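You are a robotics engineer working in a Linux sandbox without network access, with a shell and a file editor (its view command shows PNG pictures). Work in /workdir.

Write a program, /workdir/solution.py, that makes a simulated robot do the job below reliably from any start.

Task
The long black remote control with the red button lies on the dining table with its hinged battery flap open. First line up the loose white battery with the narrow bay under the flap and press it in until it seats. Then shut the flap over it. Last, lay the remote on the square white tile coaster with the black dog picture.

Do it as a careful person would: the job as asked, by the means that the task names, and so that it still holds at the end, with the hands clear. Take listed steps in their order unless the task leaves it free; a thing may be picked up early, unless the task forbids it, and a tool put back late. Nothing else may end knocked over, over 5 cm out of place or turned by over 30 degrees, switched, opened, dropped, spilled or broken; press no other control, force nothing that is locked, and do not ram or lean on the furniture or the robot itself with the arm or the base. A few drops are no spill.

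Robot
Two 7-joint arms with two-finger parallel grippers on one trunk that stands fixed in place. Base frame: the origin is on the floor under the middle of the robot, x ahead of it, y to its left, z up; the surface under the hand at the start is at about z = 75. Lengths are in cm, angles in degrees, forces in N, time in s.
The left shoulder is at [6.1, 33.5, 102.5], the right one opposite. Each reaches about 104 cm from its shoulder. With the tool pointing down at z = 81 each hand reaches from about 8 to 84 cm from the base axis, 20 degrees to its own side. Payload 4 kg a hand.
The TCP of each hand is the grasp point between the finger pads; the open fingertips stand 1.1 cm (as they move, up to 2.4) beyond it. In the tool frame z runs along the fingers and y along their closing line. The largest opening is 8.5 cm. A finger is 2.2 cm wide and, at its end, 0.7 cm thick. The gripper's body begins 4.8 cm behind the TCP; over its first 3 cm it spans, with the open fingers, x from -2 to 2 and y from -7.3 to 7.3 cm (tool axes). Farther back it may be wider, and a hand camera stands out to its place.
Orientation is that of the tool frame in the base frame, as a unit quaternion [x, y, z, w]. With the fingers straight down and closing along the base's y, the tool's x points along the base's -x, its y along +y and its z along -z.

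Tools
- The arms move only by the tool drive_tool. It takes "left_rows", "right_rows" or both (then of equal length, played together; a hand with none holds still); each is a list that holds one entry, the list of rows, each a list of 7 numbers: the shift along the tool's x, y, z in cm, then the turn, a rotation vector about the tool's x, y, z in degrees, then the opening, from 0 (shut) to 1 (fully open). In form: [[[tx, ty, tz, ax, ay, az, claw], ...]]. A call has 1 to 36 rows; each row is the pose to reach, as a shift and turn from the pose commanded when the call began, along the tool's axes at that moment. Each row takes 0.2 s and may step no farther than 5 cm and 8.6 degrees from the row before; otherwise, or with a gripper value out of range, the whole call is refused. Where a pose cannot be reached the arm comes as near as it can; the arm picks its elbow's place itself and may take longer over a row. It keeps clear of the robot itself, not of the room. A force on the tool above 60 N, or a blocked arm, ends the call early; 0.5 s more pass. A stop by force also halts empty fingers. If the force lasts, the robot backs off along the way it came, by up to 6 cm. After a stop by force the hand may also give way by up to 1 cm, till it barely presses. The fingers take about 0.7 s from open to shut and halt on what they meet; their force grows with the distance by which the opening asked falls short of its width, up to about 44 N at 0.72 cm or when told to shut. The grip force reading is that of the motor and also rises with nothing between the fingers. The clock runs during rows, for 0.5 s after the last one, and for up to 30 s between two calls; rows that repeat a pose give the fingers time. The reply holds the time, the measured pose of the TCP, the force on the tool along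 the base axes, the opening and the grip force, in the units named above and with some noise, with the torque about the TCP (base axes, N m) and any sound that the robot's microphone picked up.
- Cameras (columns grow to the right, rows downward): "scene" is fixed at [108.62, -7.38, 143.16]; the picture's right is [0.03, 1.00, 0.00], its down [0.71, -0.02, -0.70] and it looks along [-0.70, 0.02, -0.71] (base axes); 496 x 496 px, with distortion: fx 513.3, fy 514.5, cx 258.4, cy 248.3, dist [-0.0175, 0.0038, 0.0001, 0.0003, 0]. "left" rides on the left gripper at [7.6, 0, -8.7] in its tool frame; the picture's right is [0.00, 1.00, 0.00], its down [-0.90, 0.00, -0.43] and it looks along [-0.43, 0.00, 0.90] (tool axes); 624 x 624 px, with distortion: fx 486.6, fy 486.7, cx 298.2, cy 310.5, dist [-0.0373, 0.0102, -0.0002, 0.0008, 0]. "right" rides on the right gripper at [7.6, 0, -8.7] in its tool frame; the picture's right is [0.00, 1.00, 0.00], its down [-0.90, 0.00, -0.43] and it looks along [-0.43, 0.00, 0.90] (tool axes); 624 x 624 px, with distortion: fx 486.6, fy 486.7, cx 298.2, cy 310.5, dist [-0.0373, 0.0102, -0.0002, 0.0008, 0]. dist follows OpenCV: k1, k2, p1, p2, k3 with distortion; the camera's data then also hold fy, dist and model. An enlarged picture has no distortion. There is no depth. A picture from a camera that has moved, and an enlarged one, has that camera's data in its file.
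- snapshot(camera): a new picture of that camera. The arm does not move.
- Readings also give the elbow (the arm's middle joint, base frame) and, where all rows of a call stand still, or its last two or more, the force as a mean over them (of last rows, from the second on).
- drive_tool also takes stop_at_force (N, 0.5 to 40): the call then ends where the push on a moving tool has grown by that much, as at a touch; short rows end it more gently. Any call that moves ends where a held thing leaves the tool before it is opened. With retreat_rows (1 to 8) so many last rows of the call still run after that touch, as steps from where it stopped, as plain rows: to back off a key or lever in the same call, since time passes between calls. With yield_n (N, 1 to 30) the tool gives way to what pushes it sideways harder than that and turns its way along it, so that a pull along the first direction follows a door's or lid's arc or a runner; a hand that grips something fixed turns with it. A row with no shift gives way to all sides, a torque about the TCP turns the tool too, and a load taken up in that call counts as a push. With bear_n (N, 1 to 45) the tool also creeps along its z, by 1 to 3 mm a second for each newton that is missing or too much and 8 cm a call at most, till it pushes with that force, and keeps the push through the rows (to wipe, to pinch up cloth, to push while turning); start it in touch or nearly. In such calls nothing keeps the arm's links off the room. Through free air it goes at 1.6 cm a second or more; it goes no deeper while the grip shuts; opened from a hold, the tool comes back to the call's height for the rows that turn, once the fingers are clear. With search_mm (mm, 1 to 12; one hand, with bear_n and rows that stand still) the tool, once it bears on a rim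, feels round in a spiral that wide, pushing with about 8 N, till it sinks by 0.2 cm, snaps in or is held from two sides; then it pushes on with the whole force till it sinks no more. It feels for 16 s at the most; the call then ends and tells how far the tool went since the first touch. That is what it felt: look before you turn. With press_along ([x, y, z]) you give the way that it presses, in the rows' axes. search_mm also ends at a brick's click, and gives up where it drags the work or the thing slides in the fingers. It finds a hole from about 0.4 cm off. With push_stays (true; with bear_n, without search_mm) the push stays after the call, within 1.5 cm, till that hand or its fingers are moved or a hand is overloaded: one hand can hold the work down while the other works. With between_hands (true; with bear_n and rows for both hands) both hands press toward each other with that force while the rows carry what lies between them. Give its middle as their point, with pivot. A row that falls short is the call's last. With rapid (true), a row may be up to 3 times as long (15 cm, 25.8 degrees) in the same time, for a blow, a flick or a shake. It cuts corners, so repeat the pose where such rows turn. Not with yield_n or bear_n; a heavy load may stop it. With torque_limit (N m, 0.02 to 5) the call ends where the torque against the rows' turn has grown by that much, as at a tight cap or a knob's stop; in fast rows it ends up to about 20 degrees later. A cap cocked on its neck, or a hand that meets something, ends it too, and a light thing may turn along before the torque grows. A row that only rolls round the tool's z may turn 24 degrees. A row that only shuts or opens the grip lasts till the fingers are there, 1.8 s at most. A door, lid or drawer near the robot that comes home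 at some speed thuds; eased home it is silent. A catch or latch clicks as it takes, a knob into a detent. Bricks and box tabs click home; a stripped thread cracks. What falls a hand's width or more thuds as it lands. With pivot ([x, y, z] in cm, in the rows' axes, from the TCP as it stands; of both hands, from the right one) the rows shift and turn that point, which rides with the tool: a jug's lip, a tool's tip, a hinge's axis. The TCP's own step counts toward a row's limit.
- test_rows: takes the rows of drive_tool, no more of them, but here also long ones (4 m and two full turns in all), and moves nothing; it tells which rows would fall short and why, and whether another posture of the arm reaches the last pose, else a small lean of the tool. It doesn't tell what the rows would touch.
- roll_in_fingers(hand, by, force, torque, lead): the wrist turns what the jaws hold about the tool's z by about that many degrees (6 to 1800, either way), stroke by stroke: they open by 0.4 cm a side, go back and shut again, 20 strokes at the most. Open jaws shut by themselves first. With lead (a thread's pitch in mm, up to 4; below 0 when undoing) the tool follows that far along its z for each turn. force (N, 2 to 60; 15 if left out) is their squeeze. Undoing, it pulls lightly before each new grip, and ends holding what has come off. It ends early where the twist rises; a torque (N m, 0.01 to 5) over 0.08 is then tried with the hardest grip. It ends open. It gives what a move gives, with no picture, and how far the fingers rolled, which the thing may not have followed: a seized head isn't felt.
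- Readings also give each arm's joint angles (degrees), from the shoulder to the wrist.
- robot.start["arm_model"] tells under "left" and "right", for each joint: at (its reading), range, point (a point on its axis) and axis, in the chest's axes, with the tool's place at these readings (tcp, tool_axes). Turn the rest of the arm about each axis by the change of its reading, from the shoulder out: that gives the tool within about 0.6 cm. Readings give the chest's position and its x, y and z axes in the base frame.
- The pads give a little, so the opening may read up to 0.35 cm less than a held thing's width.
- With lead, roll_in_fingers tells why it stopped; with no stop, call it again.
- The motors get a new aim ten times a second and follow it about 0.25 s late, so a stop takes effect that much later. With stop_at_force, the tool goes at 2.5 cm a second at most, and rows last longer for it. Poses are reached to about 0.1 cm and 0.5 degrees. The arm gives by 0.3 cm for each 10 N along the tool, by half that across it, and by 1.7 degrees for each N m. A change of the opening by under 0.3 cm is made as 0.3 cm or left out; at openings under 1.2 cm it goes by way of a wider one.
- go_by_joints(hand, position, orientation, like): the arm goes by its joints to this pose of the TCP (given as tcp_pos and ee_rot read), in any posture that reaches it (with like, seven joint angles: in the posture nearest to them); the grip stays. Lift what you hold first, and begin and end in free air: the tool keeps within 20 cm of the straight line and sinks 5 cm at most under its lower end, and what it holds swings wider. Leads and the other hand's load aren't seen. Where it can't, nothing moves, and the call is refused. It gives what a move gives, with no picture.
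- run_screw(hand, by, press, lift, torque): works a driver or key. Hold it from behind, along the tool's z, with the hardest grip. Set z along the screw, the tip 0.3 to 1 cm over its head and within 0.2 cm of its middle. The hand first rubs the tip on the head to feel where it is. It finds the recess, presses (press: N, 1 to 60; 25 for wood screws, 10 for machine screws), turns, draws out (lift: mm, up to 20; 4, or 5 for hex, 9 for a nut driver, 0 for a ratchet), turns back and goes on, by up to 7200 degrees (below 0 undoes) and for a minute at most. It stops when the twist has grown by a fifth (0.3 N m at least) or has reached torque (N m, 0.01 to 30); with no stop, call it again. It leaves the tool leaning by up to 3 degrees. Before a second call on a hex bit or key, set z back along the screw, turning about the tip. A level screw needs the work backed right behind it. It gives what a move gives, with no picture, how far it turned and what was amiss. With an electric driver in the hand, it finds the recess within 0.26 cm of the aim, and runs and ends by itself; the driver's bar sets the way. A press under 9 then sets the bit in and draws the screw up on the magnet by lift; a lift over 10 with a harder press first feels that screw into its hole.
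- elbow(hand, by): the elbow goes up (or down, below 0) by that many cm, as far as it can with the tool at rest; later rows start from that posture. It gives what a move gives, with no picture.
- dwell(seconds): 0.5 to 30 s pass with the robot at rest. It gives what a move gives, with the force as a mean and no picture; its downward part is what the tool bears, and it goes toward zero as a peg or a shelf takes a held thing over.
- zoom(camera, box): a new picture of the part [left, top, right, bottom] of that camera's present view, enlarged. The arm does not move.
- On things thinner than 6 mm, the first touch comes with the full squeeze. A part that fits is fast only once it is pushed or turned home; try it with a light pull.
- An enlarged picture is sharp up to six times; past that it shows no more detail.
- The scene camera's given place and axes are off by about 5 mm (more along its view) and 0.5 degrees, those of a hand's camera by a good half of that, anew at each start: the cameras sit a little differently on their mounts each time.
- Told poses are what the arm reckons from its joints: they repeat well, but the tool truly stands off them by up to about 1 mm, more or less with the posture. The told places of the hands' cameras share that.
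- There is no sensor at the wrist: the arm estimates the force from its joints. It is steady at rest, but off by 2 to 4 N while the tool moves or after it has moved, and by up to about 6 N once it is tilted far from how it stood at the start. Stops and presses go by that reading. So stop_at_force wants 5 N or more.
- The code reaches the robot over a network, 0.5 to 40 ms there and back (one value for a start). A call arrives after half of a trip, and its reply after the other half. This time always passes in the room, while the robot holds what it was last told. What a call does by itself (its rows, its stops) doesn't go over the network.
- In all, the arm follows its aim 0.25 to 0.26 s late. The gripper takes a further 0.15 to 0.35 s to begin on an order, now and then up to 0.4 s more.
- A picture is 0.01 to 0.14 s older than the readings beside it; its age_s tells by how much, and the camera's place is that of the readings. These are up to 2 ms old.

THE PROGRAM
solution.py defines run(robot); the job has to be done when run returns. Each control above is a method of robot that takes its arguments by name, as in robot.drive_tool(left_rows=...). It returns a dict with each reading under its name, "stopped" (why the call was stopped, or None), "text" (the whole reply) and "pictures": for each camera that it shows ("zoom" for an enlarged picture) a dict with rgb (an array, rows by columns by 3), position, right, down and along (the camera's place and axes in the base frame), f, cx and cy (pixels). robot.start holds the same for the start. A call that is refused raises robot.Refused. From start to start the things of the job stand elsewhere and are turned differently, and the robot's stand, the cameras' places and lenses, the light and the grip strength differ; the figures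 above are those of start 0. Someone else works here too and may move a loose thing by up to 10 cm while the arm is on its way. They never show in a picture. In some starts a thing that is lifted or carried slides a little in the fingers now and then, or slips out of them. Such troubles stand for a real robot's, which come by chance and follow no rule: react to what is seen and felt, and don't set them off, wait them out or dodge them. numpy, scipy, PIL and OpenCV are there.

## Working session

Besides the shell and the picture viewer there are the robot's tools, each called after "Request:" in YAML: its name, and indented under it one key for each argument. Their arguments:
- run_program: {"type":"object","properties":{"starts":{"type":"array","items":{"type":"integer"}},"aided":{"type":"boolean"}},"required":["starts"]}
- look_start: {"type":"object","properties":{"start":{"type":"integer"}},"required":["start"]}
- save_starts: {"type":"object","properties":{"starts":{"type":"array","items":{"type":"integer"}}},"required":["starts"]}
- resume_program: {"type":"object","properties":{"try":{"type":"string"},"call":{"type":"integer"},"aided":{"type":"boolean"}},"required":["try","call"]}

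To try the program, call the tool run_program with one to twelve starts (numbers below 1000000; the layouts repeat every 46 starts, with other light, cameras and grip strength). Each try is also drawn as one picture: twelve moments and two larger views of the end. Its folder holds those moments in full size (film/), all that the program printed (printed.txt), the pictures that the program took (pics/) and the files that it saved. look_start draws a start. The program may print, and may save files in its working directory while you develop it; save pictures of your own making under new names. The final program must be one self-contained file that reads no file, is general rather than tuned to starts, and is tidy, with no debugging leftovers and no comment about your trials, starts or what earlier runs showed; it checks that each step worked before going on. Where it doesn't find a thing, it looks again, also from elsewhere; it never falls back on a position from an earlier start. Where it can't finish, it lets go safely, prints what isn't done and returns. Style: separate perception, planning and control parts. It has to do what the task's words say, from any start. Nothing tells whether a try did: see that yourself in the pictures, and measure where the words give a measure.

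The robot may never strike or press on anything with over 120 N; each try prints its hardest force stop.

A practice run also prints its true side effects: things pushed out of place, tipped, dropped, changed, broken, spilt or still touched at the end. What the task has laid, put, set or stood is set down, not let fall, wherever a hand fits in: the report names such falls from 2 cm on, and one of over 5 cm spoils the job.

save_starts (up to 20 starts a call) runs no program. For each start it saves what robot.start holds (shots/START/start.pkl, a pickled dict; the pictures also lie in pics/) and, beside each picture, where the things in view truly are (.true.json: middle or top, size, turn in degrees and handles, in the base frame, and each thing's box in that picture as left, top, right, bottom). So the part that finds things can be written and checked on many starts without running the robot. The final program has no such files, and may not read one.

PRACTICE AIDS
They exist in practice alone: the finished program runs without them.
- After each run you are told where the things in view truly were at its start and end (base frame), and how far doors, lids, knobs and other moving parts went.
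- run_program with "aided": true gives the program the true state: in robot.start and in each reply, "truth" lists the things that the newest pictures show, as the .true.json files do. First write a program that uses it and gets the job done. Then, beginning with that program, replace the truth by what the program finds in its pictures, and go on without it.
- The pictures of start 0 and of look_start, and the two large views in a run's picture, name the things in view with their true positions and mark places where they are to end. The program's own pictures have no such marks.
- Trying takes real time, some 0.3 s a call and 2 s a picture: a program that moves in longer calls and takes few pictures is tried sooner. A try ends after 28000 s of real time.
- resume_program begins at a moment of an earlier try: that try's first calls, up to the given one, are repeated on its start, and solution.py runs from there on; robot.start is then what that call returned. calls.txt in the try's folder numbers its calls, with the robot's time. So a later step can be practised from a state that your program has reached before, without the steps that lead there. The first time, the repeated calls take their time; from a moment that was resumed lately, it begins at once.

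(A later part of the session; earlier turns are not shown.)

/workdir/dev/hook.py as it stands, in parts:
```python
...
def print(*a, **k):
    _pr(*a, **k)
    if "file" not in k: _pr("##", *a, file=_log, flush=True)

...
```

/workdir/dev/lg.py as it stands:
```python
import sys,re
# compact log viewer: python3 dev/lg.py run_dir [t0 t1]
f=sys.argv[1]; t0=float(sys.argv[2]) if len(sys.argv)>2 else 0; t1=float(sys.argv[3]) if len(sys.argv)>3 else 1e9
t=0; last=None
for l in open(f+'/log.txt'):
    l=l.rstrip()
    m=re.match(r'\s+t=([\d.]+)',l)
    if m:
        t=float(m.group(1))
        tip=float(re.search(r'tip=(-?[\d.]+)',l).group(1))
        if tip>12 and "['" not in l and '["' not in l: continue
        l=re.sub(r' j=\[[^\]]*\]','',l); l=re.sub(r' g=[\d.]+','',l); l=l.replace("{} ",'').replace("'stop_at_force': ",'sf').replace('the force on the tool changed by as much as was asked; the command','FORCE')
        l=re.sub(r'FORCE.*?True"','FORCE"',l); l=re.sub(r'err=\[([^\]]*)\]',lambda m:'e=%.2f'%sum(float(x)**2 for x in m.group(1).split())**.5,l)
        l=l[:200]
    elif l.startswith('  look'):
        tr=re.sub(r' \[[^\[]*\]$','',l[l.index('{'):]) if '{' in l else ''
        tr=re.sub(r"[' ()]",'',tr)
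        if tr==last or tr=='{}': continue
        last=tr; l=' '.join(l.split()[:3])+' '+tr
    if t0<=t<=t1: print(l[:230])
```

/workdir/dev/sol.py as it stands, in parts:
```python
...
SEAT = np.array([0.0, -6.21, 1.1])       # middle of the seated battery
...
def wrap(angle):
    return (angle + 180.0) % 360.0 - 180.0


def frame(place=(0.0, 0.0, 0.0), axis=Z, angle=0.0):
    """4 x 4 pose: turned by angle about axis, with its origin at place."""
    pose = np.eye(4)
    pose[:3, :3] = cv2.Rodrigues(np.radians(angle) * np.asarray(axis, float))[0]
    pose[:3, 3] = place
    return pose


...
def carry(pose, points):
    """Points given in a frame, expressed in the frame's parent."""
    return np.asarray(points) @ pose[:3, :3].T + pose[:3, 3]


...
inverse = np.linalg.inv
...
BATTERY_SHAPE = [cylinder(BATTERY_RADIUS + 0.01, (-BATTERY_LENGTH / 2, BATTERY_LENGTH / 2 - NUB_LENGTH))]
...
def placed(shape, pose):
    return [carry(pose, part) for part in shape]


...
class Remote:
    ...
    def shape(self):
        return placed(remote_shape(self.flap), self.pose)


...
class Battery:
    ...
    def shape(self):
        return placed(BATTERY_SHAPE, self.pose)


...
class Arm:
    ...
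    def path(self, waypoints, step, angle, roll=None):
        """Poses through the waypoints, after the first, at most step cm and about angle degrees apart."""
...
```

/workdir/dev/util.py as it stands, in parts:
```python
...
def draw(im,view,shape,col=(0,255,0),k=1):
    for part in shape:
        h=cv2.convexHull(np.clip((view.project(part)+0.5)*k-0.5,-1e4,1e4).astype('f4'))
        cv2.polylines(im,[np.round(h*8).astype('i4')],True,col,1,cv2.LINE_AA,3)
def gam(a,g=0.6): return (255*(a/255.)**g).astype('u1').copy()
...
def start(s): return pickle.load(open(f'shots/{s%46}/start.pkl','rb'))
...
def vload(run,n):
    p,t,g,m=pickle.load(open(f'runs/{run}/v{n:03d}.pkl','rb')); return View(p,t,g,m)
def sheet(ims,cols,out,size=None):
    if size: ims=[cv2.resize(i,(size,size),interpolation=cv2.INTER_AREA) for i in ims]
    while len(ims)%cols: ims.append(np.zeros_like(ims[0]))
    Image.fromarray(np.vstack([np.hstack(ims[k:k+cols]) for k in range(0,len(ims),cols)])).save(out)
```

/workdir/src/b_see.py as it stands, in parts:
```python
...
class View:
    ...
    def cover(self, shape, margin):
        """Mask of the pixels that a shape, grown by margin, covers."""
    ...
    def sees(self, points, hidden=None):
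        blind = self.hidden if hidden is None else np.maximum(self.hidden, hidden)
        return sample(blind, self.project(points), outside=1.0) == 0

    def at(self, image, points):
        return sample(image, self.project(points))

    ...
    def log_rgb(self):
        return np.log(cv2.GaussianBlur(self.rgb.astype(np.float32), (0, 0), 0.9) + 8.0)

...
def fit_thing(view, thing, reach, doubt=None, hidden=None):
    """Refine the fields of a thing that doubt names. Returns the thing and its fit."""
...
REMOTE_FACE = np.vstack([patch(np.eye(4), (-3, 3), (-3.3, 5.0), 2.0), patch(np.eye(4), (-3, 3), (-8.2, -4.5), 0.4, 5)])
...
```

```bash
cd /workdir && grep -E "^  t=" runs/016_start8/log.txt | grep " l " | sed -E 's/ F=\[[^]]*\]//; s/ err=\[[^]]*\]//' | cut -c1-330 | tail -22; python3 - <<'E'
import sys; sys.path.insert(0,'dev')
from util import *
d=start(8)
print(json.dumps(d['arm_model']['left'],default=lambda o:o.tolist())[:1800])
E
```

```text
  t=41.2 l n=24 {} p=[68.54, 14.64, 96.16] 0.3 gap=8.52 g=0.1 tip=20.05 j=[17, 53, 4, 37, -3, 89, -15] 
  t=42.8 l n=5 {} p=[68.53, 14.76, 85.96] 0.3 gap=8.52 g=0.0 tip=9.84 j=[18, 56, 4, 51, -3, 73, -14] 
  t=44.4 l n=5 {} p=[68.55, 14.73, 96.04] 0.0 gap=8.52 g=0.1 tip=19.92 j=[17, 53, 4, 39, -3, 88, -15] 
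  t=49.8 l n=24 {} p=[53.93, 37.97, 104.05] 0.1 gap=8.52 g=0.1 tip=27.78 j=[0, 18, 26, 91, -32, 69, -95] 
  t=55.5 l n=24 {} p=[78.9, 1.13, 97.19] 0.2 gap=8.52 g=0.1 tip=20.82 j=[41, 52, 18, 54, 19, 46, -54] 
  t=58.1 l n=10 {} p=[83.63, -5.89, 82.42] 0.2 gap=8.52 g=0.1 tip=6.05 j=[44, 67, 26, 64, 21, 2, -52] 
  t=59.9 l n=6 {} p=[87.1, -6.47, 79.56] 0.3 gap=8.52 g=0.1 tip=3.19 j=[39, 73, 22, 52, 22, 7, -50] 
  t=63.1 l n=13 {'stop_at_force': 8} p=[90.22, -7.21, 77.11] 0.4 gap=8.52 g=0.0 tip=0.73 j=[35, 80, 16, 39, 22, 12, -46] 
  t=64.9 l n=2 {} p=[90.21, -7.22, 77.12] 0.0 gap=7.2 g=27.6 tip=0.46 j=[35, 80, 16, 39, 22, 12, -46] 
  t=70.3 l n=24 {} p=[69.99, 1.25, 79.61] 0.2 gap=7.2 g=28.0 tip=2.97 j=[12, 57, -2, 95, 61, -34, -29] 
  t=73.4 l n=13 {} p=[58.13, 6.51, 79.65] 0.4 gap=7.2 g=27.4 tip=3.01 j=[2, 54, -2, 104, 89, -50, -27] 
  t=78.2 l n=24 {'stop_at_force': 9} p=[58.19, 6.47, 77.1] 0.2 gap=7.2 g=27.7 tip=0.46 j=[2, 58, -1, 103, 87, -50, -24] ["stopped in row 21 (left hand): the force on the tool changed by as much as was asked; the commanded pose now lies on the row's line, as far along as the tool got"]
  t=79.5 l n=2 {} p=[58.19, 6.47, 77.09] 0.3 gap=8.52 g=0.0 tip=0.73 j=[2, 58, -1, 103, 87, -50, -24] 
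  t=81.9 l n=9 {} p=[57.57, 8.84, 78.78] 0.0 gap=8.52 g=0.1 tip=2.42 j=[0, 55, 0, 105, 90, -52, -25] 
  t=83.8 l n=7 {} p=[56.22, 13.52, 82.37] 0.3 gap=8.52 g=0.1 tip=6.00 j=[-5, 50, 2, 108, 97, -56, -27] 
  t=85.6 l n=6 {} p=[56.18, 13.52, 96.04] 0.2 gap=8.52 g=0.1 tip=19.67 j=[-3, 33, 5, 105, 109, -61, -50] 
  t=91.0 l n=15 {} p=[54.95, 17.98, 114.91] 0.2 gap=8.52 g=0.1 tip=38.54 j=[87, 44, 119, 98, 122, -71, -149] 
  t=93.5 l n=24 {} p=[54.6, 24.11, 111.6] 87.0 gap=8.52 g=0.1 tip=35.33 j=[54, 68, 137, 79, 108, -117, -175] ['left hand out of reach, approached as far as the arm can: row 9 (row 9: joint 6, 7 at its end (1 is at the shoulder); short by 0.9 cm and 7.0 degrees)']
  t=113.6 l n=11 {} p=[54.96, 18.0, 114.99] 0.4 gap=8.52 g=0.0 tip=38.60 j=[74, 60, 133, 97, 106, -93, -141] 
  t=116.0 l n=9 {} p=[65.92, 7.98, 108.05] 0.5 gap=8.52 g=0.0 tip=31.76 j=[53, 60, 108, 60, 97, -102, -148] 
  t=118.8 l n=11 {} p=[58.02, 31.95, 110.07] 0.5 gap=8.52 g=0.0 tip=33.82 j=[46, 55, 114, 78, 115, -104, -150] 
  t=120.6 l n=23 {} p=[57.06, 33.48, 108.51] 90.9 gap=8.52 g=0.0 tip=32.34 j=[37, 61, 118, 70, 112, -117, -176] ['left hand out of reach, approached as far as the arm can: row 6 (row 6: joint 6, 7 at its end (1 is at the shoulder); short by 0.1 cm and 3.0 degrees)']
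{"at": [-4.28, 23.59, -29.96, 79.34, 11.75, 80.01, 154.45], "range": [[-175.0, 175.0], [-126.0, 126.0], [-175.0, 175.0], [2.0, 145.0], [-175.0, 175.0], [-117.0, 117.0], [-175.0, 175.0]], "point": [[6.0, 33.0, -12.84], [5.96, 33.54, 0.0], [14.31, 34.8, 19.28], [22.45, 34.85, 38.69], [40.73, 25.41, 35.25], [50.13, 20.89, 33.43], [50.17, 20.86, 16.69]], "axis": [[0.0, 0.0, -1.0], [-0.0746, 0.9972, 0.0], [0.3991, 0.0298, 0.9164], [0.3917, 0.8981, -0.1999], [0.8886, -0.4257, -0.1711], [0.4322, 0.9018, 0.0008], [0.0025, -0.0004, -1.0]], "slides": [false, false, false, false, false, false, false], "tcp": [50.2, 20.86, 2.48], "tool_axes": [[-1.0, 0.001, -0.0025], [0.001, 1.0, -0.0004], [0.0025, -0.0004, -1.0]]}
```

```bash
cd /workdir && cat runs/016_start12/printed.txt; cat runs/016_start41/printed.txt; cat dev/t_plan.py
```

```text
Putting the battery into the bay with the left hand.
Trouble: the thing slipped out of the fingers.
Moving the remote control with the left hand.
Putting the battery into the bay with the left hand.
Trouble: the remote control is not where it was.
Putting the battery into the bay with the left hand.
Trouble: the remote control is not where it was.
Putting the battery into the bay with the left hand.
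Trouble: the remote control is not where it was.
Putting the battery into the bay with the left hand.
Trouble: the thing slipped out of the fingers.
Trouble: the battery is not where it was.
Trouble: the battery is not where it was.
Putting the battery into the bay with the left hand.
Trouble: the remote control is not where it was.
Putting the battery into the bay with the left hand.
Trouble: the remote control is not where it was.
Putting the battery into the bay with the left hand.
Trouble: the remote control is not where it was.
Putting the battery into the bay with the left hand.
Trouble: the thing slipped out of the fingers.
Moving the remote control with the left hand.
Moving the remote control with the left hand.
Trouble: the hand was stopped while carrying.
Moving the remote control with the left hand.
Trouble: the hand was stopped while carrying.
Moving the remote control with the left hand.
Not done: seat the battery; shut the flap; lay the remote control on the coaster
Moving the battery with the left hand.
Trouble: the thing slipped out of the fingers.
Moving the battery with the left hand.
Moving the battery with the left hand.
Moving the battery with the left hand.
Moving the battery with the left hand.
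Trouble: the thing slipped out of the fingers.
Moving the battery with the left hand.
Moving the battery with the left hand.
Moving the battery with the left hand.
Moving the battery with the left hand.
Moving the battery with the left hand.
Moving the battery with the left hand.
Moving the battery with the left hand.
Trouble: the thing slipped out of the fingers.
Moving the battery with the left hand.
Moving the battery with the left hand.
Moving the battery with the left hand.
Moving the battery with the left hand.
Not done: seat the battery; shut the flap; lay the remote control on the coaster
from util import *
def synth(s):
    R,B,C=true_things(s)
    sc=pickle.load(open('dev/scene9.pkl','rb'))   # battery at (68.1,20)
    d=np.array([B.x-68.1,B.y-20,0])
    grid=table_grid(0,1.0)
    inl=np.minimum(grid[...,0]-(51+d[0]),grid[...,1]+46-d[1]); inl=np.minimum(inl,45-grid[...,1])
    return Scene(R,B,C,sc.clutter+d,inl)
def show(p,arms=None):
    return f"{p.arm.name} {p.grip.name} -> "+(f"({p.goal.x:.0f},{p.goal.y:.0f},{p.goal.yaw:.0f})" if hasattr(p.goal,'x') else '')+f" strain {p.arm.strain(np.array(p.route)).max():.2f} lift {p.route[min(1,len(p.route)-1)][2,3]-p.route[0][2,3]:.1f}"
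if __name__=='__main__':
  for s in (map(int,sys.argv[1:]) if sys.argv[1:] else range(46)):
    d=start(s); arms=[Arm(d,h) for h in HANDS]; sc=synth(s); t=time.time(); line=f'{s:2d} R({sc.remote.x:.0f},{sc.remote.y:.0f},{sc.remote.yaw:.0f}) '
    for k in range(4):
        P=Planner(arms,sc,Counter()); p=next(P.insertions(),None)
        if p and P.presses(): line+=' | INS '+show(p); break
        p=next(P.remote_moves(True,True),None)
        if p is None: line+=' | STUCK'; break
        line+=' | MOVE '+show(p); sc=replace(sc,remote=p.goal)
    sc=replace(sc,battery=None,remote=replace(sc.remote,flap=0.))
    for k in range(3):
        P=Planner(arms,sc,Counter()); p=next(P.layings(),None)
        if p: line+=' | LAY '+show(p); break
        p=next(P.remote_moves(False,False),None)
        if p is None: line+=' | STUCK'; break
        line+=' | MOVE '+show(p); sc=replace(sc,remote=p.goal)
    print(line.replace("'",''),f'{time.time()-t:.0f}s',flush=True)
```

```bash
cd /workdir && python3 dev/lg.py runs/016_start12 | grep -E "look|refind_remote|battery_in_hand|##|read_scene" | cut -c1-190 | sed -n 1,75p
```

```text
look 3 left {ontrol:[57.0,14.0,76.0],40.0,0,yflap:118.0,oaster:[56.6,-5.3,75.4],-151.0,0,attery:[68.1,25.0,75.7],180.0,0}
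    read_scene R[57.07, 13.78, 39.96, 117.18, 0.0] B[68.27, 24.75, -0.4, 0.0] C[56.72, -5.47, 28.93] views [3, 4, 5, 6, 7]
PLAN left ('look', 0, 8, 0, 0) None [[68.7, 24.7, 86.0]]
## Putting the battery into the bay with the left hand.
## Trouble: the thing slipped out of the fingers.
look 12 left {ontrol:[57.0,14.0,76.0],40.0,0,yflap:118.0,oaster:[56.6,-5.3,75.4],-151.0,0,attery:[66.6,12.8,75.7],114.0,1}
    read_scene R[57.09, 13.79, 39.98, 117.23, 0.0] B[66.69, 12.61, 113.81, 0.0] C[56.7, -5.45, 28.96] views [12, 13, 14, 15, 16]
PLAN left ('look', 0, 14, 180, 45) None [[61.4, 24.7, 83.2]]
## Moving the remote control with the left hand.
    refind_remote 19 R[57.02, 13.81, 40.04, 118.69, 0.0] m0.69 s0.79
    refind_remote 20 R[57.06, 13.86, 39.46, 118.25, 0.0] m0.67 s0.76
look 21 left {ontrol:[63.0,31.1,76.0],15.0,0,yflap:118.1,oaster:[56.6,-5.3,75.4],-151.0,0,attery:[66.6,12.8,75.7],114.0,1}
    read_scene R[63.14, 30.77, 15.09, 116.71, 0.0] B[66.68, 12.59, 113.39, 0.0] C[56.73, -5.47, 28.89] views [21, 22, 23, 24, 25]
## Putting the battery into the bay with the left hand.
look 28 left {ontrol:[63.0,31.1,76.0],15.0,0,yflap:118.1,oaster:[56.6,-5.3,75.4],-151.0,0,attery:[65.1,22.6,79.0],15.0,13}
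    battery_in_hand [-0.18  0.    2.12] pitch 0.0 m0.98 s0.45
    refind_remote 28 R[62.74, 30.83, 17.41, 124.81, 0.0] m0.74 s0.37
look 29 left {ontrol:[63.0,31.1,76.0],15.0,0,yflap:118.1,oaster:[56.6,-5.3,75.4],-151.0,0,attery:[64.6,24.6,78.2],17.0,13}
    battery_in_hand [-0.18  0.    2.12] pitch 0.0 m0.98 s0.44
    refind_remote 29 R[62.68, 30.88, 17.18, 127.48, 0.0] m0.62 s0.40
## Trouble: the remote control is not where it was.
look 30 left {ontrol:[63.0,31.1,76.0],15.0,0,yflap:118.1,oaster:[56.6,-5.3,75.4],-151.0,0,attery:[66.1,12.4,75.7],114.0,43}
    read_scene R[63.1, 30.8, 15.03, 116.94, 0.0] B[66.14, 12.17, 113.89, 0.0] C[56.73, -5.45, 28.93] views [30, 31, 32, 33, 34]
## Putting the battery into the bay with the left hand.
look 37 left {ontrol:[63.0,31.1,76.0],15.0,0,yflap:118.1,oaster:[56.6,-5.3,75.4],-151.0,0,attery:[65.2,22.6,78.9],15.0,27}
    battery_in_hand [-0.05  0.    2.12] pitch -0.0 m0.98 s0.45
    refind_remote 37 R[62.7, 30.85, 17.18, 124.77, 0.0] m0.68 s0.37
look 38 left {ontrol:[63.0,31.1,76.0],15.0,0,yflap:118.1,oaster:[56.6,-5.3,75.4],-151.0,0,attery:[64.6,24.6,78.1],17.0,27}
    battery_in_hand [-0.04  0.    2.12] pitch -0.0 m0.95 s0.45
    refind_remote 38 R[62.7, 30.89, 17.11, 129.05, 0.0] m0.65 s0.42
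## Trouble: the remote control is not where it was.
look 39 left {ontrol:[63.0,31.1,76.0],15.0,0,yflap:118.1,oaster:[56.6,-5.3,75.4],-151.0,0,attery:[66.7,12.7,75.7],114.0,24}
    read_scene R[63.11, 30.78, 15.04, 117.0, 0.0] B[66.78, 12.52, 113.27, 0.0] C[56.72, -5.45, 28.96] views [39, 40, 41, 42, 43]
## Putting the battery into the bay with the left hand.
look 46 left {ontrol:[63.0,31.1,76.0],15.0,0,yflap:118.1,oaster:[56.6,-5.3,75.4],-151.0,0,attery:[65.2,22.6,79.0],15.0,8}
    battery_in_hand [-0.06  0.    2.12] pitch 0.0 m0.98 s0.44
    refind_remote 46 R[62.71, 30.86, 17.45, 125.03, 0.0] m0.67 s0.37
look 47 left {ontrol:[63.0,31.1,76.0],15.0,0,yflap:118.1,oaster:[56.6,-5.3,75.4],-151.0,0,attery:[64.7,24.7,78.2],17.0,7}
    battery_in_hand [-0.07  0.    2.12] pitch 0.0 m0.95 s0.45
    refind_remote 47 R[62.68, 30.9, 17.09, 128.06, 0.0] m0.57 s0.42
## Trouble: the remote control is not where it was.
look 48 left {ontrol:[63.0,31.1,76.0],15.0,0,yflap:118.1,oaster:[56.6,-5.3,75.4],-151.0,0,attery:[66.6,12.7,75.7],114.0,9}
    read_scene R[63.12, 30.8, 15.07, 116.86, 0.0] B[66.74, 12.55, 112.98, 0.0] C[56.69, -5.44, 28.9] views [48, 49, 50, 51, 52]
## Putting the battery into the bay with the left hand.
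## Trouble: the thing slipped out of the fingers.
look 55 left {ontrol:[63.0,31.1,76.0],15.0,0,yflap:118.1,oaster:[56.6,-5.3,75.4],-151.0,0,attery:[66.0,15.1,75.7],89.0,8}
    read_scene R[63.14, 30.81, 15.17, 116.95, 0.0] B[66.05, 15.42, 88.26, 0.0] C[56.69, -5.48, 29.0] views [55, 56, 57, 58, 59]
PLAN left ('look', 180, 14, 0, 0) None [[65.9, 9.0, 86.0]]
## Trouble: the battery is not where it was.
    read_scene R[63.14, 30.78, 15.06, 116.96, 0.0] B[66.03, 15.37, 88.4, 0.0] C[56.72, -5.45, 28.92] views [62, 63, 64, 65, 66]
PLAN left ('look', 180, 11, 0, 0) None [[65.9, 12.0, 86.0]]
## Trouble: the battery is not where it was.
    read_scene R[63.11, 30.81, 15.04, 116.66, 0.0] B[66.02, 15.4, 88.33, 0.0] C[56.72, -5.45, 28.99] views [69, 70, 71, 72, 73]
PLAN left ('look', 0, 14, 0, 0) None [[66.2, 21.8, 86.0]]
## Putting the battery into the bay with the left hand.
look 78 left {ontrol:[63.0,31.1,76.0],15.0,0,yflap:118.1,oaster:[56.6,-5.3,75.4],-151.0,0,attery:[65.3,22.6,78.9],15.0,5}
    battery_in_hand [0.03 0.   2.12] pitch -0.0 m0.98 s0.46
    refind_remote 78 R[62.69, 30.85, 17.33, 124.83, 0.0] m0.64 s0.36
look 79 left {ontrol:[63.0,31.1,76.0],15.0,0,yflap:118.1,oaster:[56.6,-5.3,75.4],-151.0,0,attery:[64.6,24.6,78.1],17.0,5}
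    battery_in_hand [0.04 0.   2.12] pitch -0.0 m0.98 s0.45
    refind_remote 79 R[62.68, 30.89, 17.07, 129.88, 0.0] m0.61 s0.41
## Trouble: the remote control is not where it was.
look 80 left {ontrol:[63.0,31.1,76.0],15.0,0,yflap:118.1,oaster:[56.6,-5.3,75.4],-151.0,0,attery:[66.1,15.3,75.7],89.0,11}
    read_scene R[63.14, 30.79, 15.09, 117.07, 0.0] B[66.04, 15.57, 88.68, 0.0] C[56.69, -5.44, 28.95] views [80, 81, 82, 83, 84]
## Putting the battery into the bay with the left hand.
look 87 left {ontrol:[63.0,31.1,76.0],15.0,0,yflap:118.1,oaster:[56.6,-5.3,75.4],-151.0,0,attery:[65.3,22.6,79.0],15.0,7}
    battery_in_hand [0.03 0.   2.12] pitch 0.0 m0.98 s0.46
    refind_remote 87 R[62.7, 30.84, 17.3, 125.13, 0.0] m0.71 s0.36
look 88 left {ontrol:[63.0,31.1,76.0],15.0,0,yflap:118.1,oaster:[56.6,-5.3,75.4],-151.0,0,attery:[64.6,24.6,78.1],17.0,7}
    battery_in_hand [-0.    0.    2.12] pitch 0.0 m0.96 s0.48
    refind_remote 88 R[62.7, 30.89, 17.06, 128.77, 0.0] m0.62 s0.41
## Trouble: the remote control is not where it was.
look 89 left {ontrol:[63.0,31.1,76.0],15.0,0,yflap:118.1,oaster:[56.6,-5.3,75.4],-151.0,0,attery:[65.8,15.2,75.7],90.0,21}
    read_scene R[63.11, 30.8, 15.09, 117.0, 0.0] B[65.8, 15.48, 88.87, 0.0] C[56.72, -5.44, 28.98] views [89, 90, 91, 92, 93]
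## Putting the battery into the bay with the left hand.
```

```bash
cd /workdir && python3 - <<'E'
import sys; sys.path.insert(0,'dev')
from util import *
ims=[]
for n in (28,29):
    v=vload('016_start12',n); im=gam(v.rgb,0.5)
    a=im.copy(); draw(a,v,Remote(63.0,31.1,15,118.1).shape,(0,255,0)); draw(a,v,Remote(63.12,30.8,15.06,117).shape,(0,128,255))
    ims+= [im,a]
    print(v.origin, v.tool[:3,3])
sheet(ims,2,'dev/o.png')
E
```

```text
[73.60285592 22.12755734 89.51595508] [65.46 22.13 81.  ]
[73.09246123 24.41851918 88.64099938] [64.96 24.13 80.12]
```

View /workdir/dev/o.png

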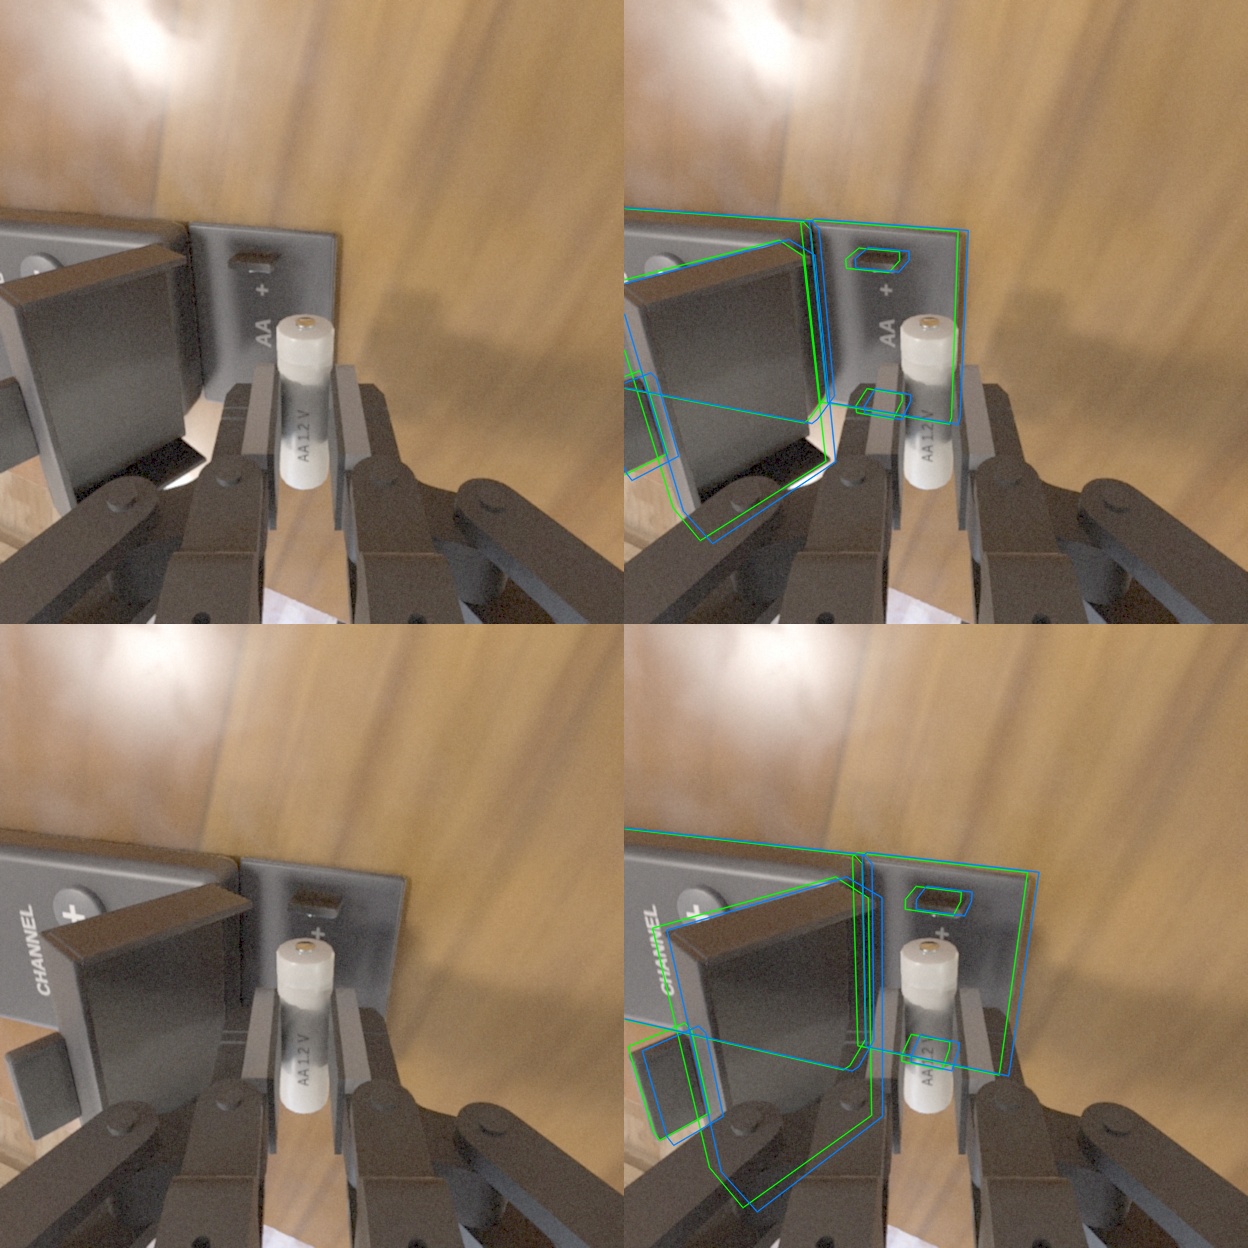

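```bash
cd /workdir && cat > dev/ds.py <<'E'
from util import *
import re, ast
def close_looks(pattern='runs/01[3-9]_start*'):
    """chains of close looks: (run, guess from survey, [(n, truth Remote, grasp or None, logged)])"""
    for run in sorted(glob.glob(pattern)):
        try: lines=open(run+'/log.txt').read().split('\n')
        except: continue
        truth=None; flap=118; chain=None; grasp=None; base=0
        for l in lines:
            m=re.match(r'\s+look (\d+) \w+ (\{.*\})',l)
            if m:
                d=ast.literal_eval(m.group(2)); grasp=None
                if 'y flap' in d: flap=d['y flap']
                if 'ontrol' in d: c=d['ontrol']; truth=Remote(c[0][0],c[0][1],c[1],flap,round(c[0][2]-76,1))
            m=re.match(r'\s+read_scene R(\[.*?\])',l)
            if m:
                if chain and chain[2]: yield chain
                chain=(run[5:],Remote(*eval(m.group(1))),[])
            m=re.match(r'\s+battery_in_hand \[(.*?)\]',l)
            if m: grasp=[float(x) for x in m.group(1).split()]
            m=re.match(r'\s+refind_remote (\d+) R(\[.*?\]) m([\d.]+) s([\d.]+)',l)
            if m and chain and truth: chain[2].append((int(m.group(1)),truth,grasp,Remote(*eval(m.group(2))),float(m.group(3))))
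        if chain and chain[2]: yield chain
def err(r,t): return np.r_[(carry(inverse(t.pose),carry(r.pose,SEAT))-SEAT)[:2],wrap(r.yaw-t.yaw),r.flap-t.flap]
if __name__=='__main__':
    for run,g,ch in close_looks():
        if ch[0][2]: print(run,'survey',err(g,ch[0][1]).round(2),*[f'| {n} {err(r,t).round(2)} m{m}' for n,t,gr,r,m in ch])
E
python3 dev/ds.py | sed -E 's/ +/ /g' | cut -c1-260
```

```text
014_start9 survey [ 0.04 0.01 0.63 -2.05] | 44 [ 0.03 -0.04 0.72 0.86] m0.81 | 45 [ 0.02 -0.04 0.61 -1.2 ] m0.8 | 46 [ 0.01 -0.04 0.56 -1.22] m0.81 | 47 [-0.04 0.03 0.47 -1.25] m0.8
015_start0 survey [ 0.19 -0.23 0.69 -2. ] | 27 [ 0.11 -0.01 0.45 1.09] m0.7 | 28 [0.12 0.01 0.47 9.12] m0.8
015_start2 survey [ 0.01 -0.37 -0.15 -0.91] | 19 [ 0.08 0. -0.18 1.84] m0.65 | 20 [ 0.07 -0.04 -0.11 -0.41] m0.74
016_start12 survey [ 0.06 -0.35 0.09 -1.39] | 28 [-0.06 -0.19 2.41 6.71] m0.74 | 29 [-0.13 -0.13 2.18 9.38] m0.62
016_start12 survey [ 0.02 -0.32 0.03 -1.16] | 37 [-0.12 -0.16 2.18 6.67] m0.68 | 38 [-0.12 -0.12 2.11 10.95] m0.65
016_start12 survey [ 0.03 -0.34 0.04 -1.1 ] | 46 [-0.08 -0.15 2.45 6.93] m0.67 | 47 [-0.13 -0.11 2.09 9.96] m0.57
016_start12 survey [ 0.04 -0.31 0.04 -1.44] | 78 [-0.11 -0.16 2.33 6.73] m0.64 | 79 [-0.14 -0.12 2.07 11.78] m0.61
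016_start12 survey [ 0.06 -0.34 0.09 -1.03] | 87 [-0.11 -0.17 2.3 7.03] m0.71 | 88 [-0.12 -0.12 2.06 10.67] m0.62
016_start12 survey [ 0.04 -0.32 0.09 -1.2 ] | 96 [-0.1 -0.15 2.36 6.75] m0.69 | 97 [-0.15 -0.09 2.09 10.55] m0.61
016_start12 survey [ 0.08 -0.32 0.05 -1.06] | 105 [-0.12 -0.15 2.25 6.55] m0.7 | 106 [-0.14 -0.11 2.05 11.08] m0.57
016_start13 survey [-0.04 -0.2 0.17 -0.59] | 33 [ 0.06 -0.04 0.23 1.41] m0.72 | 34 [ 0.06 -0.05 0.26 -1.31] m0.69
016_start26 survey [ 0.03 0.02 -0.61 -1.23] | 19 [-0.03 -0.05 -0.54 1.26] m0.83 | 20 [ 0.01 -0.09 -0.47 -1.23] m0.7
016_start29 survey [ 0.01 0.29 0.44 -2.62] | 36 [ 0.07 -0.04 -1.8 4.61] m0.65 | 37 [ 0.08 -0.07 -1.86 1.48] m0.63
016_start3 survey [-0.09 0.23 -0.37 -2.13] | 19 [ 0.09 0.02 -0.16 0.77] m0.86 | 20 [ 0.07 -0.02 -0.1 -1.69] m0.74
016_start37 survey [ 0.12 -0.03 0.32 -1.62] | 35 [ 0.09 -0.07 -1.98 5.54] m0.57 | 36 [ 0.07 -0.03 0.3 -0.82] m0.71
```

```bash
cd /workdir && cat > dev/t_close.py <<'E'
from ds import *
def hid(v,gr):
    return None if gr is None else v.cover(placed(BATTERY_SHAPE,v.tool@frame(gr)),0.2)
def woodshare(v,r,hidden,noflap):
    ins=carry(r.pose,REMOTE_FACE); h=hidden
    if noflap:
        c=v.cover(r.shape[-2:],0.2); h=c if h is None else np.maximum(h,c)
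    ins=ins[v.sees(ins,h)]
    return f'{np.mean(v.at(v.wood,ins)):.2f}/{len(ins)}'
for run,g,ch in close_looks():
    out=[]; r=g
    if not ch[0][2] and len(sys.argv)<2: continue
    if ch[0][2] and len(sys.argv)>1: continue
    for n,t,gr,old,m in ch[:2]:
        v=vload(run,n); h=hid(v,gr)
        r,fit=fit_thing(v,r,0.7,{"x":1.0,"y":1.0,"yaw":0.1,"flap":0.3},h)
        out.append(f'| {n} {err(r,t).round(2)} m{fit.match:.2f}({m}) w{woodshare(v,r,h,0)} {woodshare(v,r,h,1)}')
    print(run[4:],*out)
E
python3 dev/t_close.py | sed -E 's/ +/ /g'; python3 dev/t_close.py 1 | sed -E 's/ +/ /g'
```

```text
start9 | 44 [ 0.02 -0.03 0.65 -2.05] m0.69(0.81) w0.00/78 0.00/21 | 45 [ 0.03 -0.04 0.63 -1.82] m0.80(0.8) w0.00/81 0.00/28
start0 | 27 [ 0.12 -0. 0.6 -2.01] m0.60(0.7) w0.06/83 0.00/21 | 28 [ 0.12 0.02 0.55 -1.87] m0.80(0.8) w0.06/86 0.00/35
start2 | 19 [ 0.08 0.01 -0.16 -0.89] m0.56(0.65) w0.00/86 0.00/23 | 20 [ 0.07 -0.04 -0.13 -0.81] m0.74(0.74) w0.00/87 0.00/37
start12 | 28 [-0.05 -0.11 0.09 -1.45] m0.42(0.74) w0.07/78 0.00/20 | 29 [-0.09 -0.1 0.01 -1.32] m0.46(0.62) w0.09/82 0.00/31
start12 | 37 [-0.07 -0.08 0. -1.18] m0.43(0.68) w0.08/77 0.00/19 | 38 [-0.08 -0.09 -0.06 -1.03] m0.44(0.65) w0.09/82 0.00/30
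start12 | 46 [-0.06 -0.06 0.04 -1.15] m0.40(0.67) w0.08/77 0.00/20 | 47 [-0.08 -0.08 -0.02 -1.06] m0.44(0.57) w0.08/83 0.00/31
start12 | 78 [-0.09 -0.07 0.03 -1.49] m0.42(0.64) w0.08/77 0.00/20 | 79 [-0.09 -0.07 -0.06 -1.34] m0.45(0.61) w0.08/82 0.00/29
start12 | 87 [-0.07 -0.09 0.07 -1.06] m0.43(0.71) w0.08/78 0.00/20 | 88 [-0.08 -0.1 -0.01 -0.9 ] m0.50(0.62) w0.09/81 0.00/29
start12 | 96 [-0.08 -0.08 0.09 -1.26] m0.40(0.69) w0.08/78 0.00/20 | 97 [-0.09 -0.05 0.03 -1.13] m0.44(0.61) w0.09/82 0.00/30
start12 | 105 [-0.09 -0.07 0.05 -1.12] m0.44(0.7) w0.08/78 0.00/19 | 106 [-0.08 -0.09 -0.07 -1.04] m0.48(0.57) w0.08/83 0.00/31
start13 | 33 [ 0.06 -0.04 0.2 -0.49] m0.66(0.72) w0.08/80 0.00/17 | 34 [ 0.06 -0.06 0.22 -0.55] m0.67(0.69) w0.07/84 0.00/31
start26 | 19 [-0.03 -0.05 -0.58 -1.16] m0.75(0.83) w0.00/80 0.00/18 | 20 [ 0. -0.09 -0.53 -1.18] m0.70(0.7) w0.00/84 0.00/34
start29 | 36 [ 0.07 -0. 0.35 -2.64] m0.61(0.65) w0.05/88 0.00/28 | 37 [ 0.07 -0.04 0.32 -2.58] m0.67(0.63) w0.02/87 0.00/35
start3 | 19 [ 0.09 0.02 -0.27 -2.11] m0.70(0.86) w0.06/84 0.00/21 | 20 [ 0.06 -0.02 -0.2 -2.03] m0.74(0.74) w0.07/84 0.00/34
start37 | 35 [ 0.09 0. 0.27 -1.59] m0.50(0.57) w0.06/92 0.00/34 | 36 [ 0.07 -0.03 0.29 -1.43] m0.68(0.71) w0.08/92 0.00/40
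start9 | 28 [-0.01 -0.13 0.46 -0.49] m0.80(0.81) w0.00/106 0.00/86 | 29 [ 0.01 -0.17 0.44 -0.61] m0.53(0.53) w0.00/106 0.00/91
start9 | 35 [ 0.02 -0.1 0.3 0.26] m0.92(0.92) w0.00/96 0.00/50 | 36 [-0.01 -0.14 0.3 -0.33] m0.67(0.65) w0.00/96 0.00/43
start9 | 53 [-0.03 -0.03 0.28 -2.18] m0.93(0.93) w0.00/88 0.00/55
start9 | 59 [-0.02 -0.11 0.08 -0.05] m0.68(0.82) w0.00/106 0.00/72 | 60 [-0. -0.09 0.11 -1.19] m0.58(0.61) w0.00/106 0.00/72
start9 | 66 [-0.04 -0.22 -0.11 -0.38] m0.64(0.74) w0.00/106 0.00/72 | 67 [-0.02 -0.24 -0.09 -0.48] m0.59(0.86) w0.00/106 0.00/72
start9 | 73 [0.01 0.09 0.17 0.06] m0.61(0.63) w0.00/106 0.00/81 | 74 [-0.04 0.11 0.23 -0.28] m0.52(0.55) w0.00/106 0.00/72
start9 | 80 [-0. 0.01 0.08 -0.39] m0.60(0.94) w0.00/106 0.00/81 | 81 [-0.03 -0.11 0.08 -0.71] m0.71(0.82) w0.00/106 0.00/81
start0 | 11 [-0.04 -0.09 -0.25 -1.12] m0.95(0.95) w0.00/106 0.00/86 | 12 [-0.04 -0.22 -0.23 -1.25] m0.72(0.71) w0.00/106 0.00/91
start0 | 18 [-0.07 -0.07 -0.05 -1.1 ] m0.86(0.88) w0.00/106 0.00/86 | 19 [-0.07 -0.14 -0.05 -1.13] m0.50(0.51) w0.00/106 0.00/91
start0 | 34 [ 0.08 0. 0.08 -1.81] m0.95(0.92) w0.00/43 0.00/25
start0 | 40 [ 0.03 0.09 -0.28 -0.4 ] m0.52(0.94) w0.00/106 0.00/81 | 41 [ 0.01 -0.09 -0.26 -0.71] m0.72(0.67) w0.00/106 0.00/81
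start2 | 10 [ 0.02 -0.17 -0.02 0.63] m0.90(0.92) w0.00/106 0.00/51 | 11 [ 0.04 -0.13 -0.02 0.18] m0.82(0.82) w0.00/106 0.00/55
start2 | 26 [-0.13 -0.12 -0.86 -1.12] m0.93(0.96) w0.00/88 0.00/55
start2 | 32 [-0.02 -0.09 -0.34 -0.54] m0.79(0.82) w0.00/106 0.00/72 | 33 [ 0. -0.09 -0.32 -0.81] m0.74(0.71) w0.00/106 0.00/72
start12 | 19 [-0.1 -0.14 -0.11 -0.32] m0.68(0.69) w0.00/101 0.00/59 | 20 [-0.07 -0.14 -0.32 -0.11] m0.67(0.67) w0.01/96 0.00/43
start12 | 114 [-0.12 -0.16 0.2 -0.69] m0.87(0.68) w0.00/101 0.00/63 | 115 [-0.08 -0.1 0.01 -0.48] m0.67(0.67) w0.00/96 0.00/43
start12 | 121 [-0.16 -0.08 -0.55 -0.54] m0.68(0.68) w0.00/101 0.00/64 | 122 [-0.14 -0.04 -0.65 -0.65] m0.68(0.67) w0.00/96 0.00/43
start12 | 128 [-0.05 -0.13 -0.23 -0.61] m0.73(0.75) w0.00/106 0.00/72 | 129 [-0.02 -0.12 -0.25 -0.8 ] m0.68(0.67) w0.00/106 0.00/62
start12 | 135 [-0.13 -0.13 -0.78 -0.57] m0.60(0.61) w0.00/91 0.00/49 | 136 [-0.08 -0.13 -0.83 -0.23] m0.55(0.55) w0.00/86 0.00/47
start13 | 10 [ 0.05 -0.13 0.37 -1.86] m0.88(0.87) w0.00/106 0.00/91 | 11 [ 0.04 -0.14 0.32 -1.74] m0.91(0.9) w0.00/106 0.00/88
start13 | 17 [ 0.03 -0.35 -0.17 -0.38] m0.90(0.81) w0.00/106 0.00/86 | 18 [ 0. -0.32 -0.24 -0.27] m0.94(0.94) w0.00/106 0.00/86
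start13 | 24 [ 0.12 -0.04 -0.09 -1.59] m0.96(0.96) w0.00/106 0.00/73 | 25 [ 0.1 -0.07 -0.09 -1.78] m0.89(0.89) w0.00/106 0.00/69
start13 | 40 [ 0.04 0.07 -0.05 -1.28] m0.87(0.93) w0.00/88 0.00/55
start13 | 46 [ 0.07 -0.01 -0.02 -0.05] m0.98(0.98) w0.00/106 0.00/81 | 47 [ 0.09 0.03 0.12 -0.14] m0.98(0.97) w0.00/106 0.00/81
start26 | 10 [-0.01 -0.01 -0.24 -1.65] m0.65(0.65) w0.00/106 0.00/88 | 11 [-0.04 -0.01 -0.12 -2.13] m0.98(0.77) w0.00/104 0.00/85
start26 | 26 [ 0.02 -0.02 -0.03 -1.37] m0.85(0.9) w0.00/88 0.00/55
start26 | 32 [-0.03 0.05 0.3 -0.15] m0.68(0.8) w0.00/106 0.00/81 | 33 [ 0.02 -0.02 0.29 -0.25] m0.91(0.91) w0.00/106 0.00/79
start29 | 11 [-0.08 -0.1 0.1 -1.09] m0.85(0.68) w0.00/101 0.00/58 | 12 [-0.08 -0.11 0.23 -0.74] m0.65(0.65) w0.00/96 0.00/43
start29 | 18 [-0.15 -0.05 -0.13 -1.72] m0.93(0.93) w0.00/106 0.00/73 | 19 [-0.1 -0.02 -0.22 -2. ] m0.66(0.58) w0.00/106 0.00/63
start29 | 43 [-0.09 0.09 0.26 -2.94] m0.92(0.89) w0.00/48 0.00/25
start29 | 49 [-0.05 0.13 0.05 -0.42] m0.50(0.52) w0.00/106 0.00/81 | 50 [-0.01 -0.19 0.09 -0.6 ] m0.40(0.54) w0.00/106 0.00/81
start3 | 10 [ 0.07 -0.01 0.62 -1.52] m0.86(0.89) w0.00/106 0.00/89 | 11 [ 0.13 0.02 0.52 -2.19] m0.82(0.87) w0.01/103 0.00/84
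start3 | 26 [-0.03 0.02 -0.43 -1.83] m0.90(0.9) w0.00/43 0.00/25
start3 | 32 [ 0.09 -0.02 0.42 -0.18] m0.83(0.88) w0.00/106 0.00/81 | 33 [ 0.08 -0.04 0.4 -0.46] m0.70(0.72) w0.00/106 0.00/81
start37 | 10 [ 0.11 -0.14 0.61 -1.62] m0.90(0.92) w0.00/106 0.00/91 | 11 [ 0.09 -0.12 0.58 -1.82] m0.49(0.61) w0.00/106 0.00/91
start37 | 19 [ 0. -0.04 0.03 -1.89] m0.86(0.86) w0.00/101 0.00/58 | 20 [-0.03 -0.03 -0.01 -1.75] m0.90(0.9) w0.00/96 0.00/43
start37 | 26 [-0.05 -0.03 -0.3 -1.63] m0.93(0.92) w0.00/106 0.00/73 | 27 [-0.06 -0.03 -0.32 -1.87] m0.92(0.92) w0.00/106 0.00/63
start37 | 42 [-0.01 0.01 -0.17 -1.6 ] m0.93(0.93) w0.00/43 0.00/25
start37 | 48 [-0.14 -0.14 -0.43 -0.22] m0.54(0.92) w0.00/106 0.00/81 | 49 [-0.02 -0.11 -0.5 -0.45] m0.61(0.78) w0.00/106 0.00/81
start8 | 10 [ 0.18 -0.04 0.47 -0.34] m0.92(0.94) w0.00/106 0.00/41 | 11 [ 0.13 -0.07 0.4 -0.35] m0.95(0.95) w0.00/106 0.00/38
```

```bash
cd /workdir && cat > dev/t_close2.py <<'E'
from ds import *
def hid(v,gr):
    return None if gr is None else v.cover(placed(BATTERY_SHAPE,v.tool@frame(gr)),0.2)
res={}
for run,g,ch in close_looks():
    if run=='016_start12' and ch[0][0]>40 and ch[0][2]: continue
    vs=[(vload(run,n),t,gr) for n,t,gr,_,_ in ch[:2]]
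    for w,l in ((1,0.35),(1,0.7),(0.7,0.7),(0.5,0.8),(0.3,1.0)):
        r=g
        for v,t,gr in vs:
            v.blackness=-w*v.warmth-l*v.log_rgb[...,0]
            r,fit=fit_thing(v,r,0.9,{"x":1.0,"y":1.0,"yaw":0.2,"flap":0.5},hid(v,gr))
            res.setdefault((w,l,gr is not None),[]).append(np.r_[err(r,t),fit.match])
for k in sorted(res,key=lambda k:k[2]):
    a=np.array(res[k]); print(k,len(a),'mean',a.mean(0).round(2),'sd',a.std(0).round(2),'max',np.abs(a[:,:3]).max(0).round(2),'match pct',np.percentile(a[:,4],[0,10,25,50]).round(2))
E
python3 dev/t_close2.py
```

```text
(1, 0.35, False) 72 mean [-0.01 -0.07 -0.05 -1.17  0.79] sd [0.07 0.08 0.33 0.71 0.15] max [0.18 0.25 0.96] match pct [0.41 0.55 0.67 0.83]
(1, 0.7, False) 72 mean [-0.01 -0.08 -0.04 -1.08  0.76] sd [0.07 0.09 0.33 0.72 0.15] max [0.18 0.36 0.93] match pct [0.4  0.55 0.65 0.75]
(0.7, 0.7, False) 72 mean [-0.01 -0.08 -0.   -1.05  0.72] sd [0.07 0.09 0.33 0.74 0.13] max [0.19 0.36 0.91] match pct [0.39 0.53 0.61 0.69]
(0.5, 0.8, False) 72 mean [-0.01 -0.08  0.02 -1.02  0.66] sd [0.07 0.09 0.35 0.75 0.12] max [0.19 0.36 0.9 ] match pct [0.39 0.53 0.57 0.67]
(0.3, 1.0, False) 72 mean [-0.01 -0.09  0.04 -0.94  0.63] sd [0.08 0.1  0.4  0.75 0.12] max [0.25 0.39 0.91] match pct [0.19 0.52 0.55 0.64]
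(1, 0.35, True) 20 mean [ 0.03 -0.04  0.07 -1.41  0.64] sd [0.06 0.04 0.36 0.64 0.11] max [0.11 0.11 0.67] match pct [0.42 0.49 0.56 0.67]
(1, 0.7, True) 20 mean [ 0.04 -0.03  0.03 -1.37  0.72] sd [0.06 0.04 0.45 0.63 0.12] max [0.11 0.1  0.81] match pct [0.45 0.6  0.65 0.71]
(0.7, 0.7, True) 20 mean [ 0.04 -0.03  0.06 -1.36  0.7 ] sd [0.06 0.04 0.48 0.65 0.11] max [0.12 0.1  0.8 ] match pct [0.53 0.57 0.61 0.69]
(0.5, 0.8, True) 20 mean [ 0.04 -0.04  0.1  -1.32  0.69] sd [0.05 0.07 0.55 0.62 0.11] max [0.12 0.26 0.85] match pct [0.52 0.56 0.62 0.69]
(0.3, 1.0, True) 20 mean [ 0.04 -0.04  0.16 -1.31  0.67] sd [0.05 0.07 0.6  0.57 0.12] max [0.11 0.26 1.13] match pct [0.5  0.51 0.57 0.7 ]
```

```bash
cd /workdir && grep -n "refind_battery" runs/01[4-6]*/log.txt | awk '{print $(NF-1), $NF, $1, $3}' | sort | head -14; python3 - <<'E'
import sys; sys.path.insert(0,'dev')
from util import *
ims=[]
for n in (61,68,75):
    v=vload('016_start12',n); im=gam(v.rgb,0.6); print(im.shape)
    draw(im,v,Battery(66.0,15.1,89).shape,(0,255,0))
    ims+= [cv2.resize(im,(500,500))]
sheet(ims,3,'dev/o.png')
E
```

```text
m0.14 s1.00 runs/016_start12/log.txt:253: 61
m0.32 s1.00 runs/016_start12/log.txt:272: 68
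m0.91 s1.00 runs/016_start3/log.txt:18: 9
m0.97 s1.00 runs/014_start9/log.txt:145: 42
m0.97 s1.00 runs/014_start9/log.txt:148: 43
m0.97 s1.00 runs/014_start9/log.txt:18: 8
m0.97 s1.00 runs/014_start9/log.txt:20: 10
m0.97 s1.00 runs/014_start9/log.txt:26: 11
m0.97 s1.00 runs/014_start9/log.txt:29: 12
m0.97 s1.00 runs/014_start9/log.txt:55: 18
m0.97 s1.00 runs/014_start9/log.txt:58: 19
m0.97 s1.00 runs/014_start9/log.txt:83: 25
m0.97 s1.00 runs/014_start9/log.txt:85: 27
m0.97 s1.00 runs/015_start0/log.txt:113: 25
(624, 624, 3)
(624, 624, 3)
(624, 624, 3)
```

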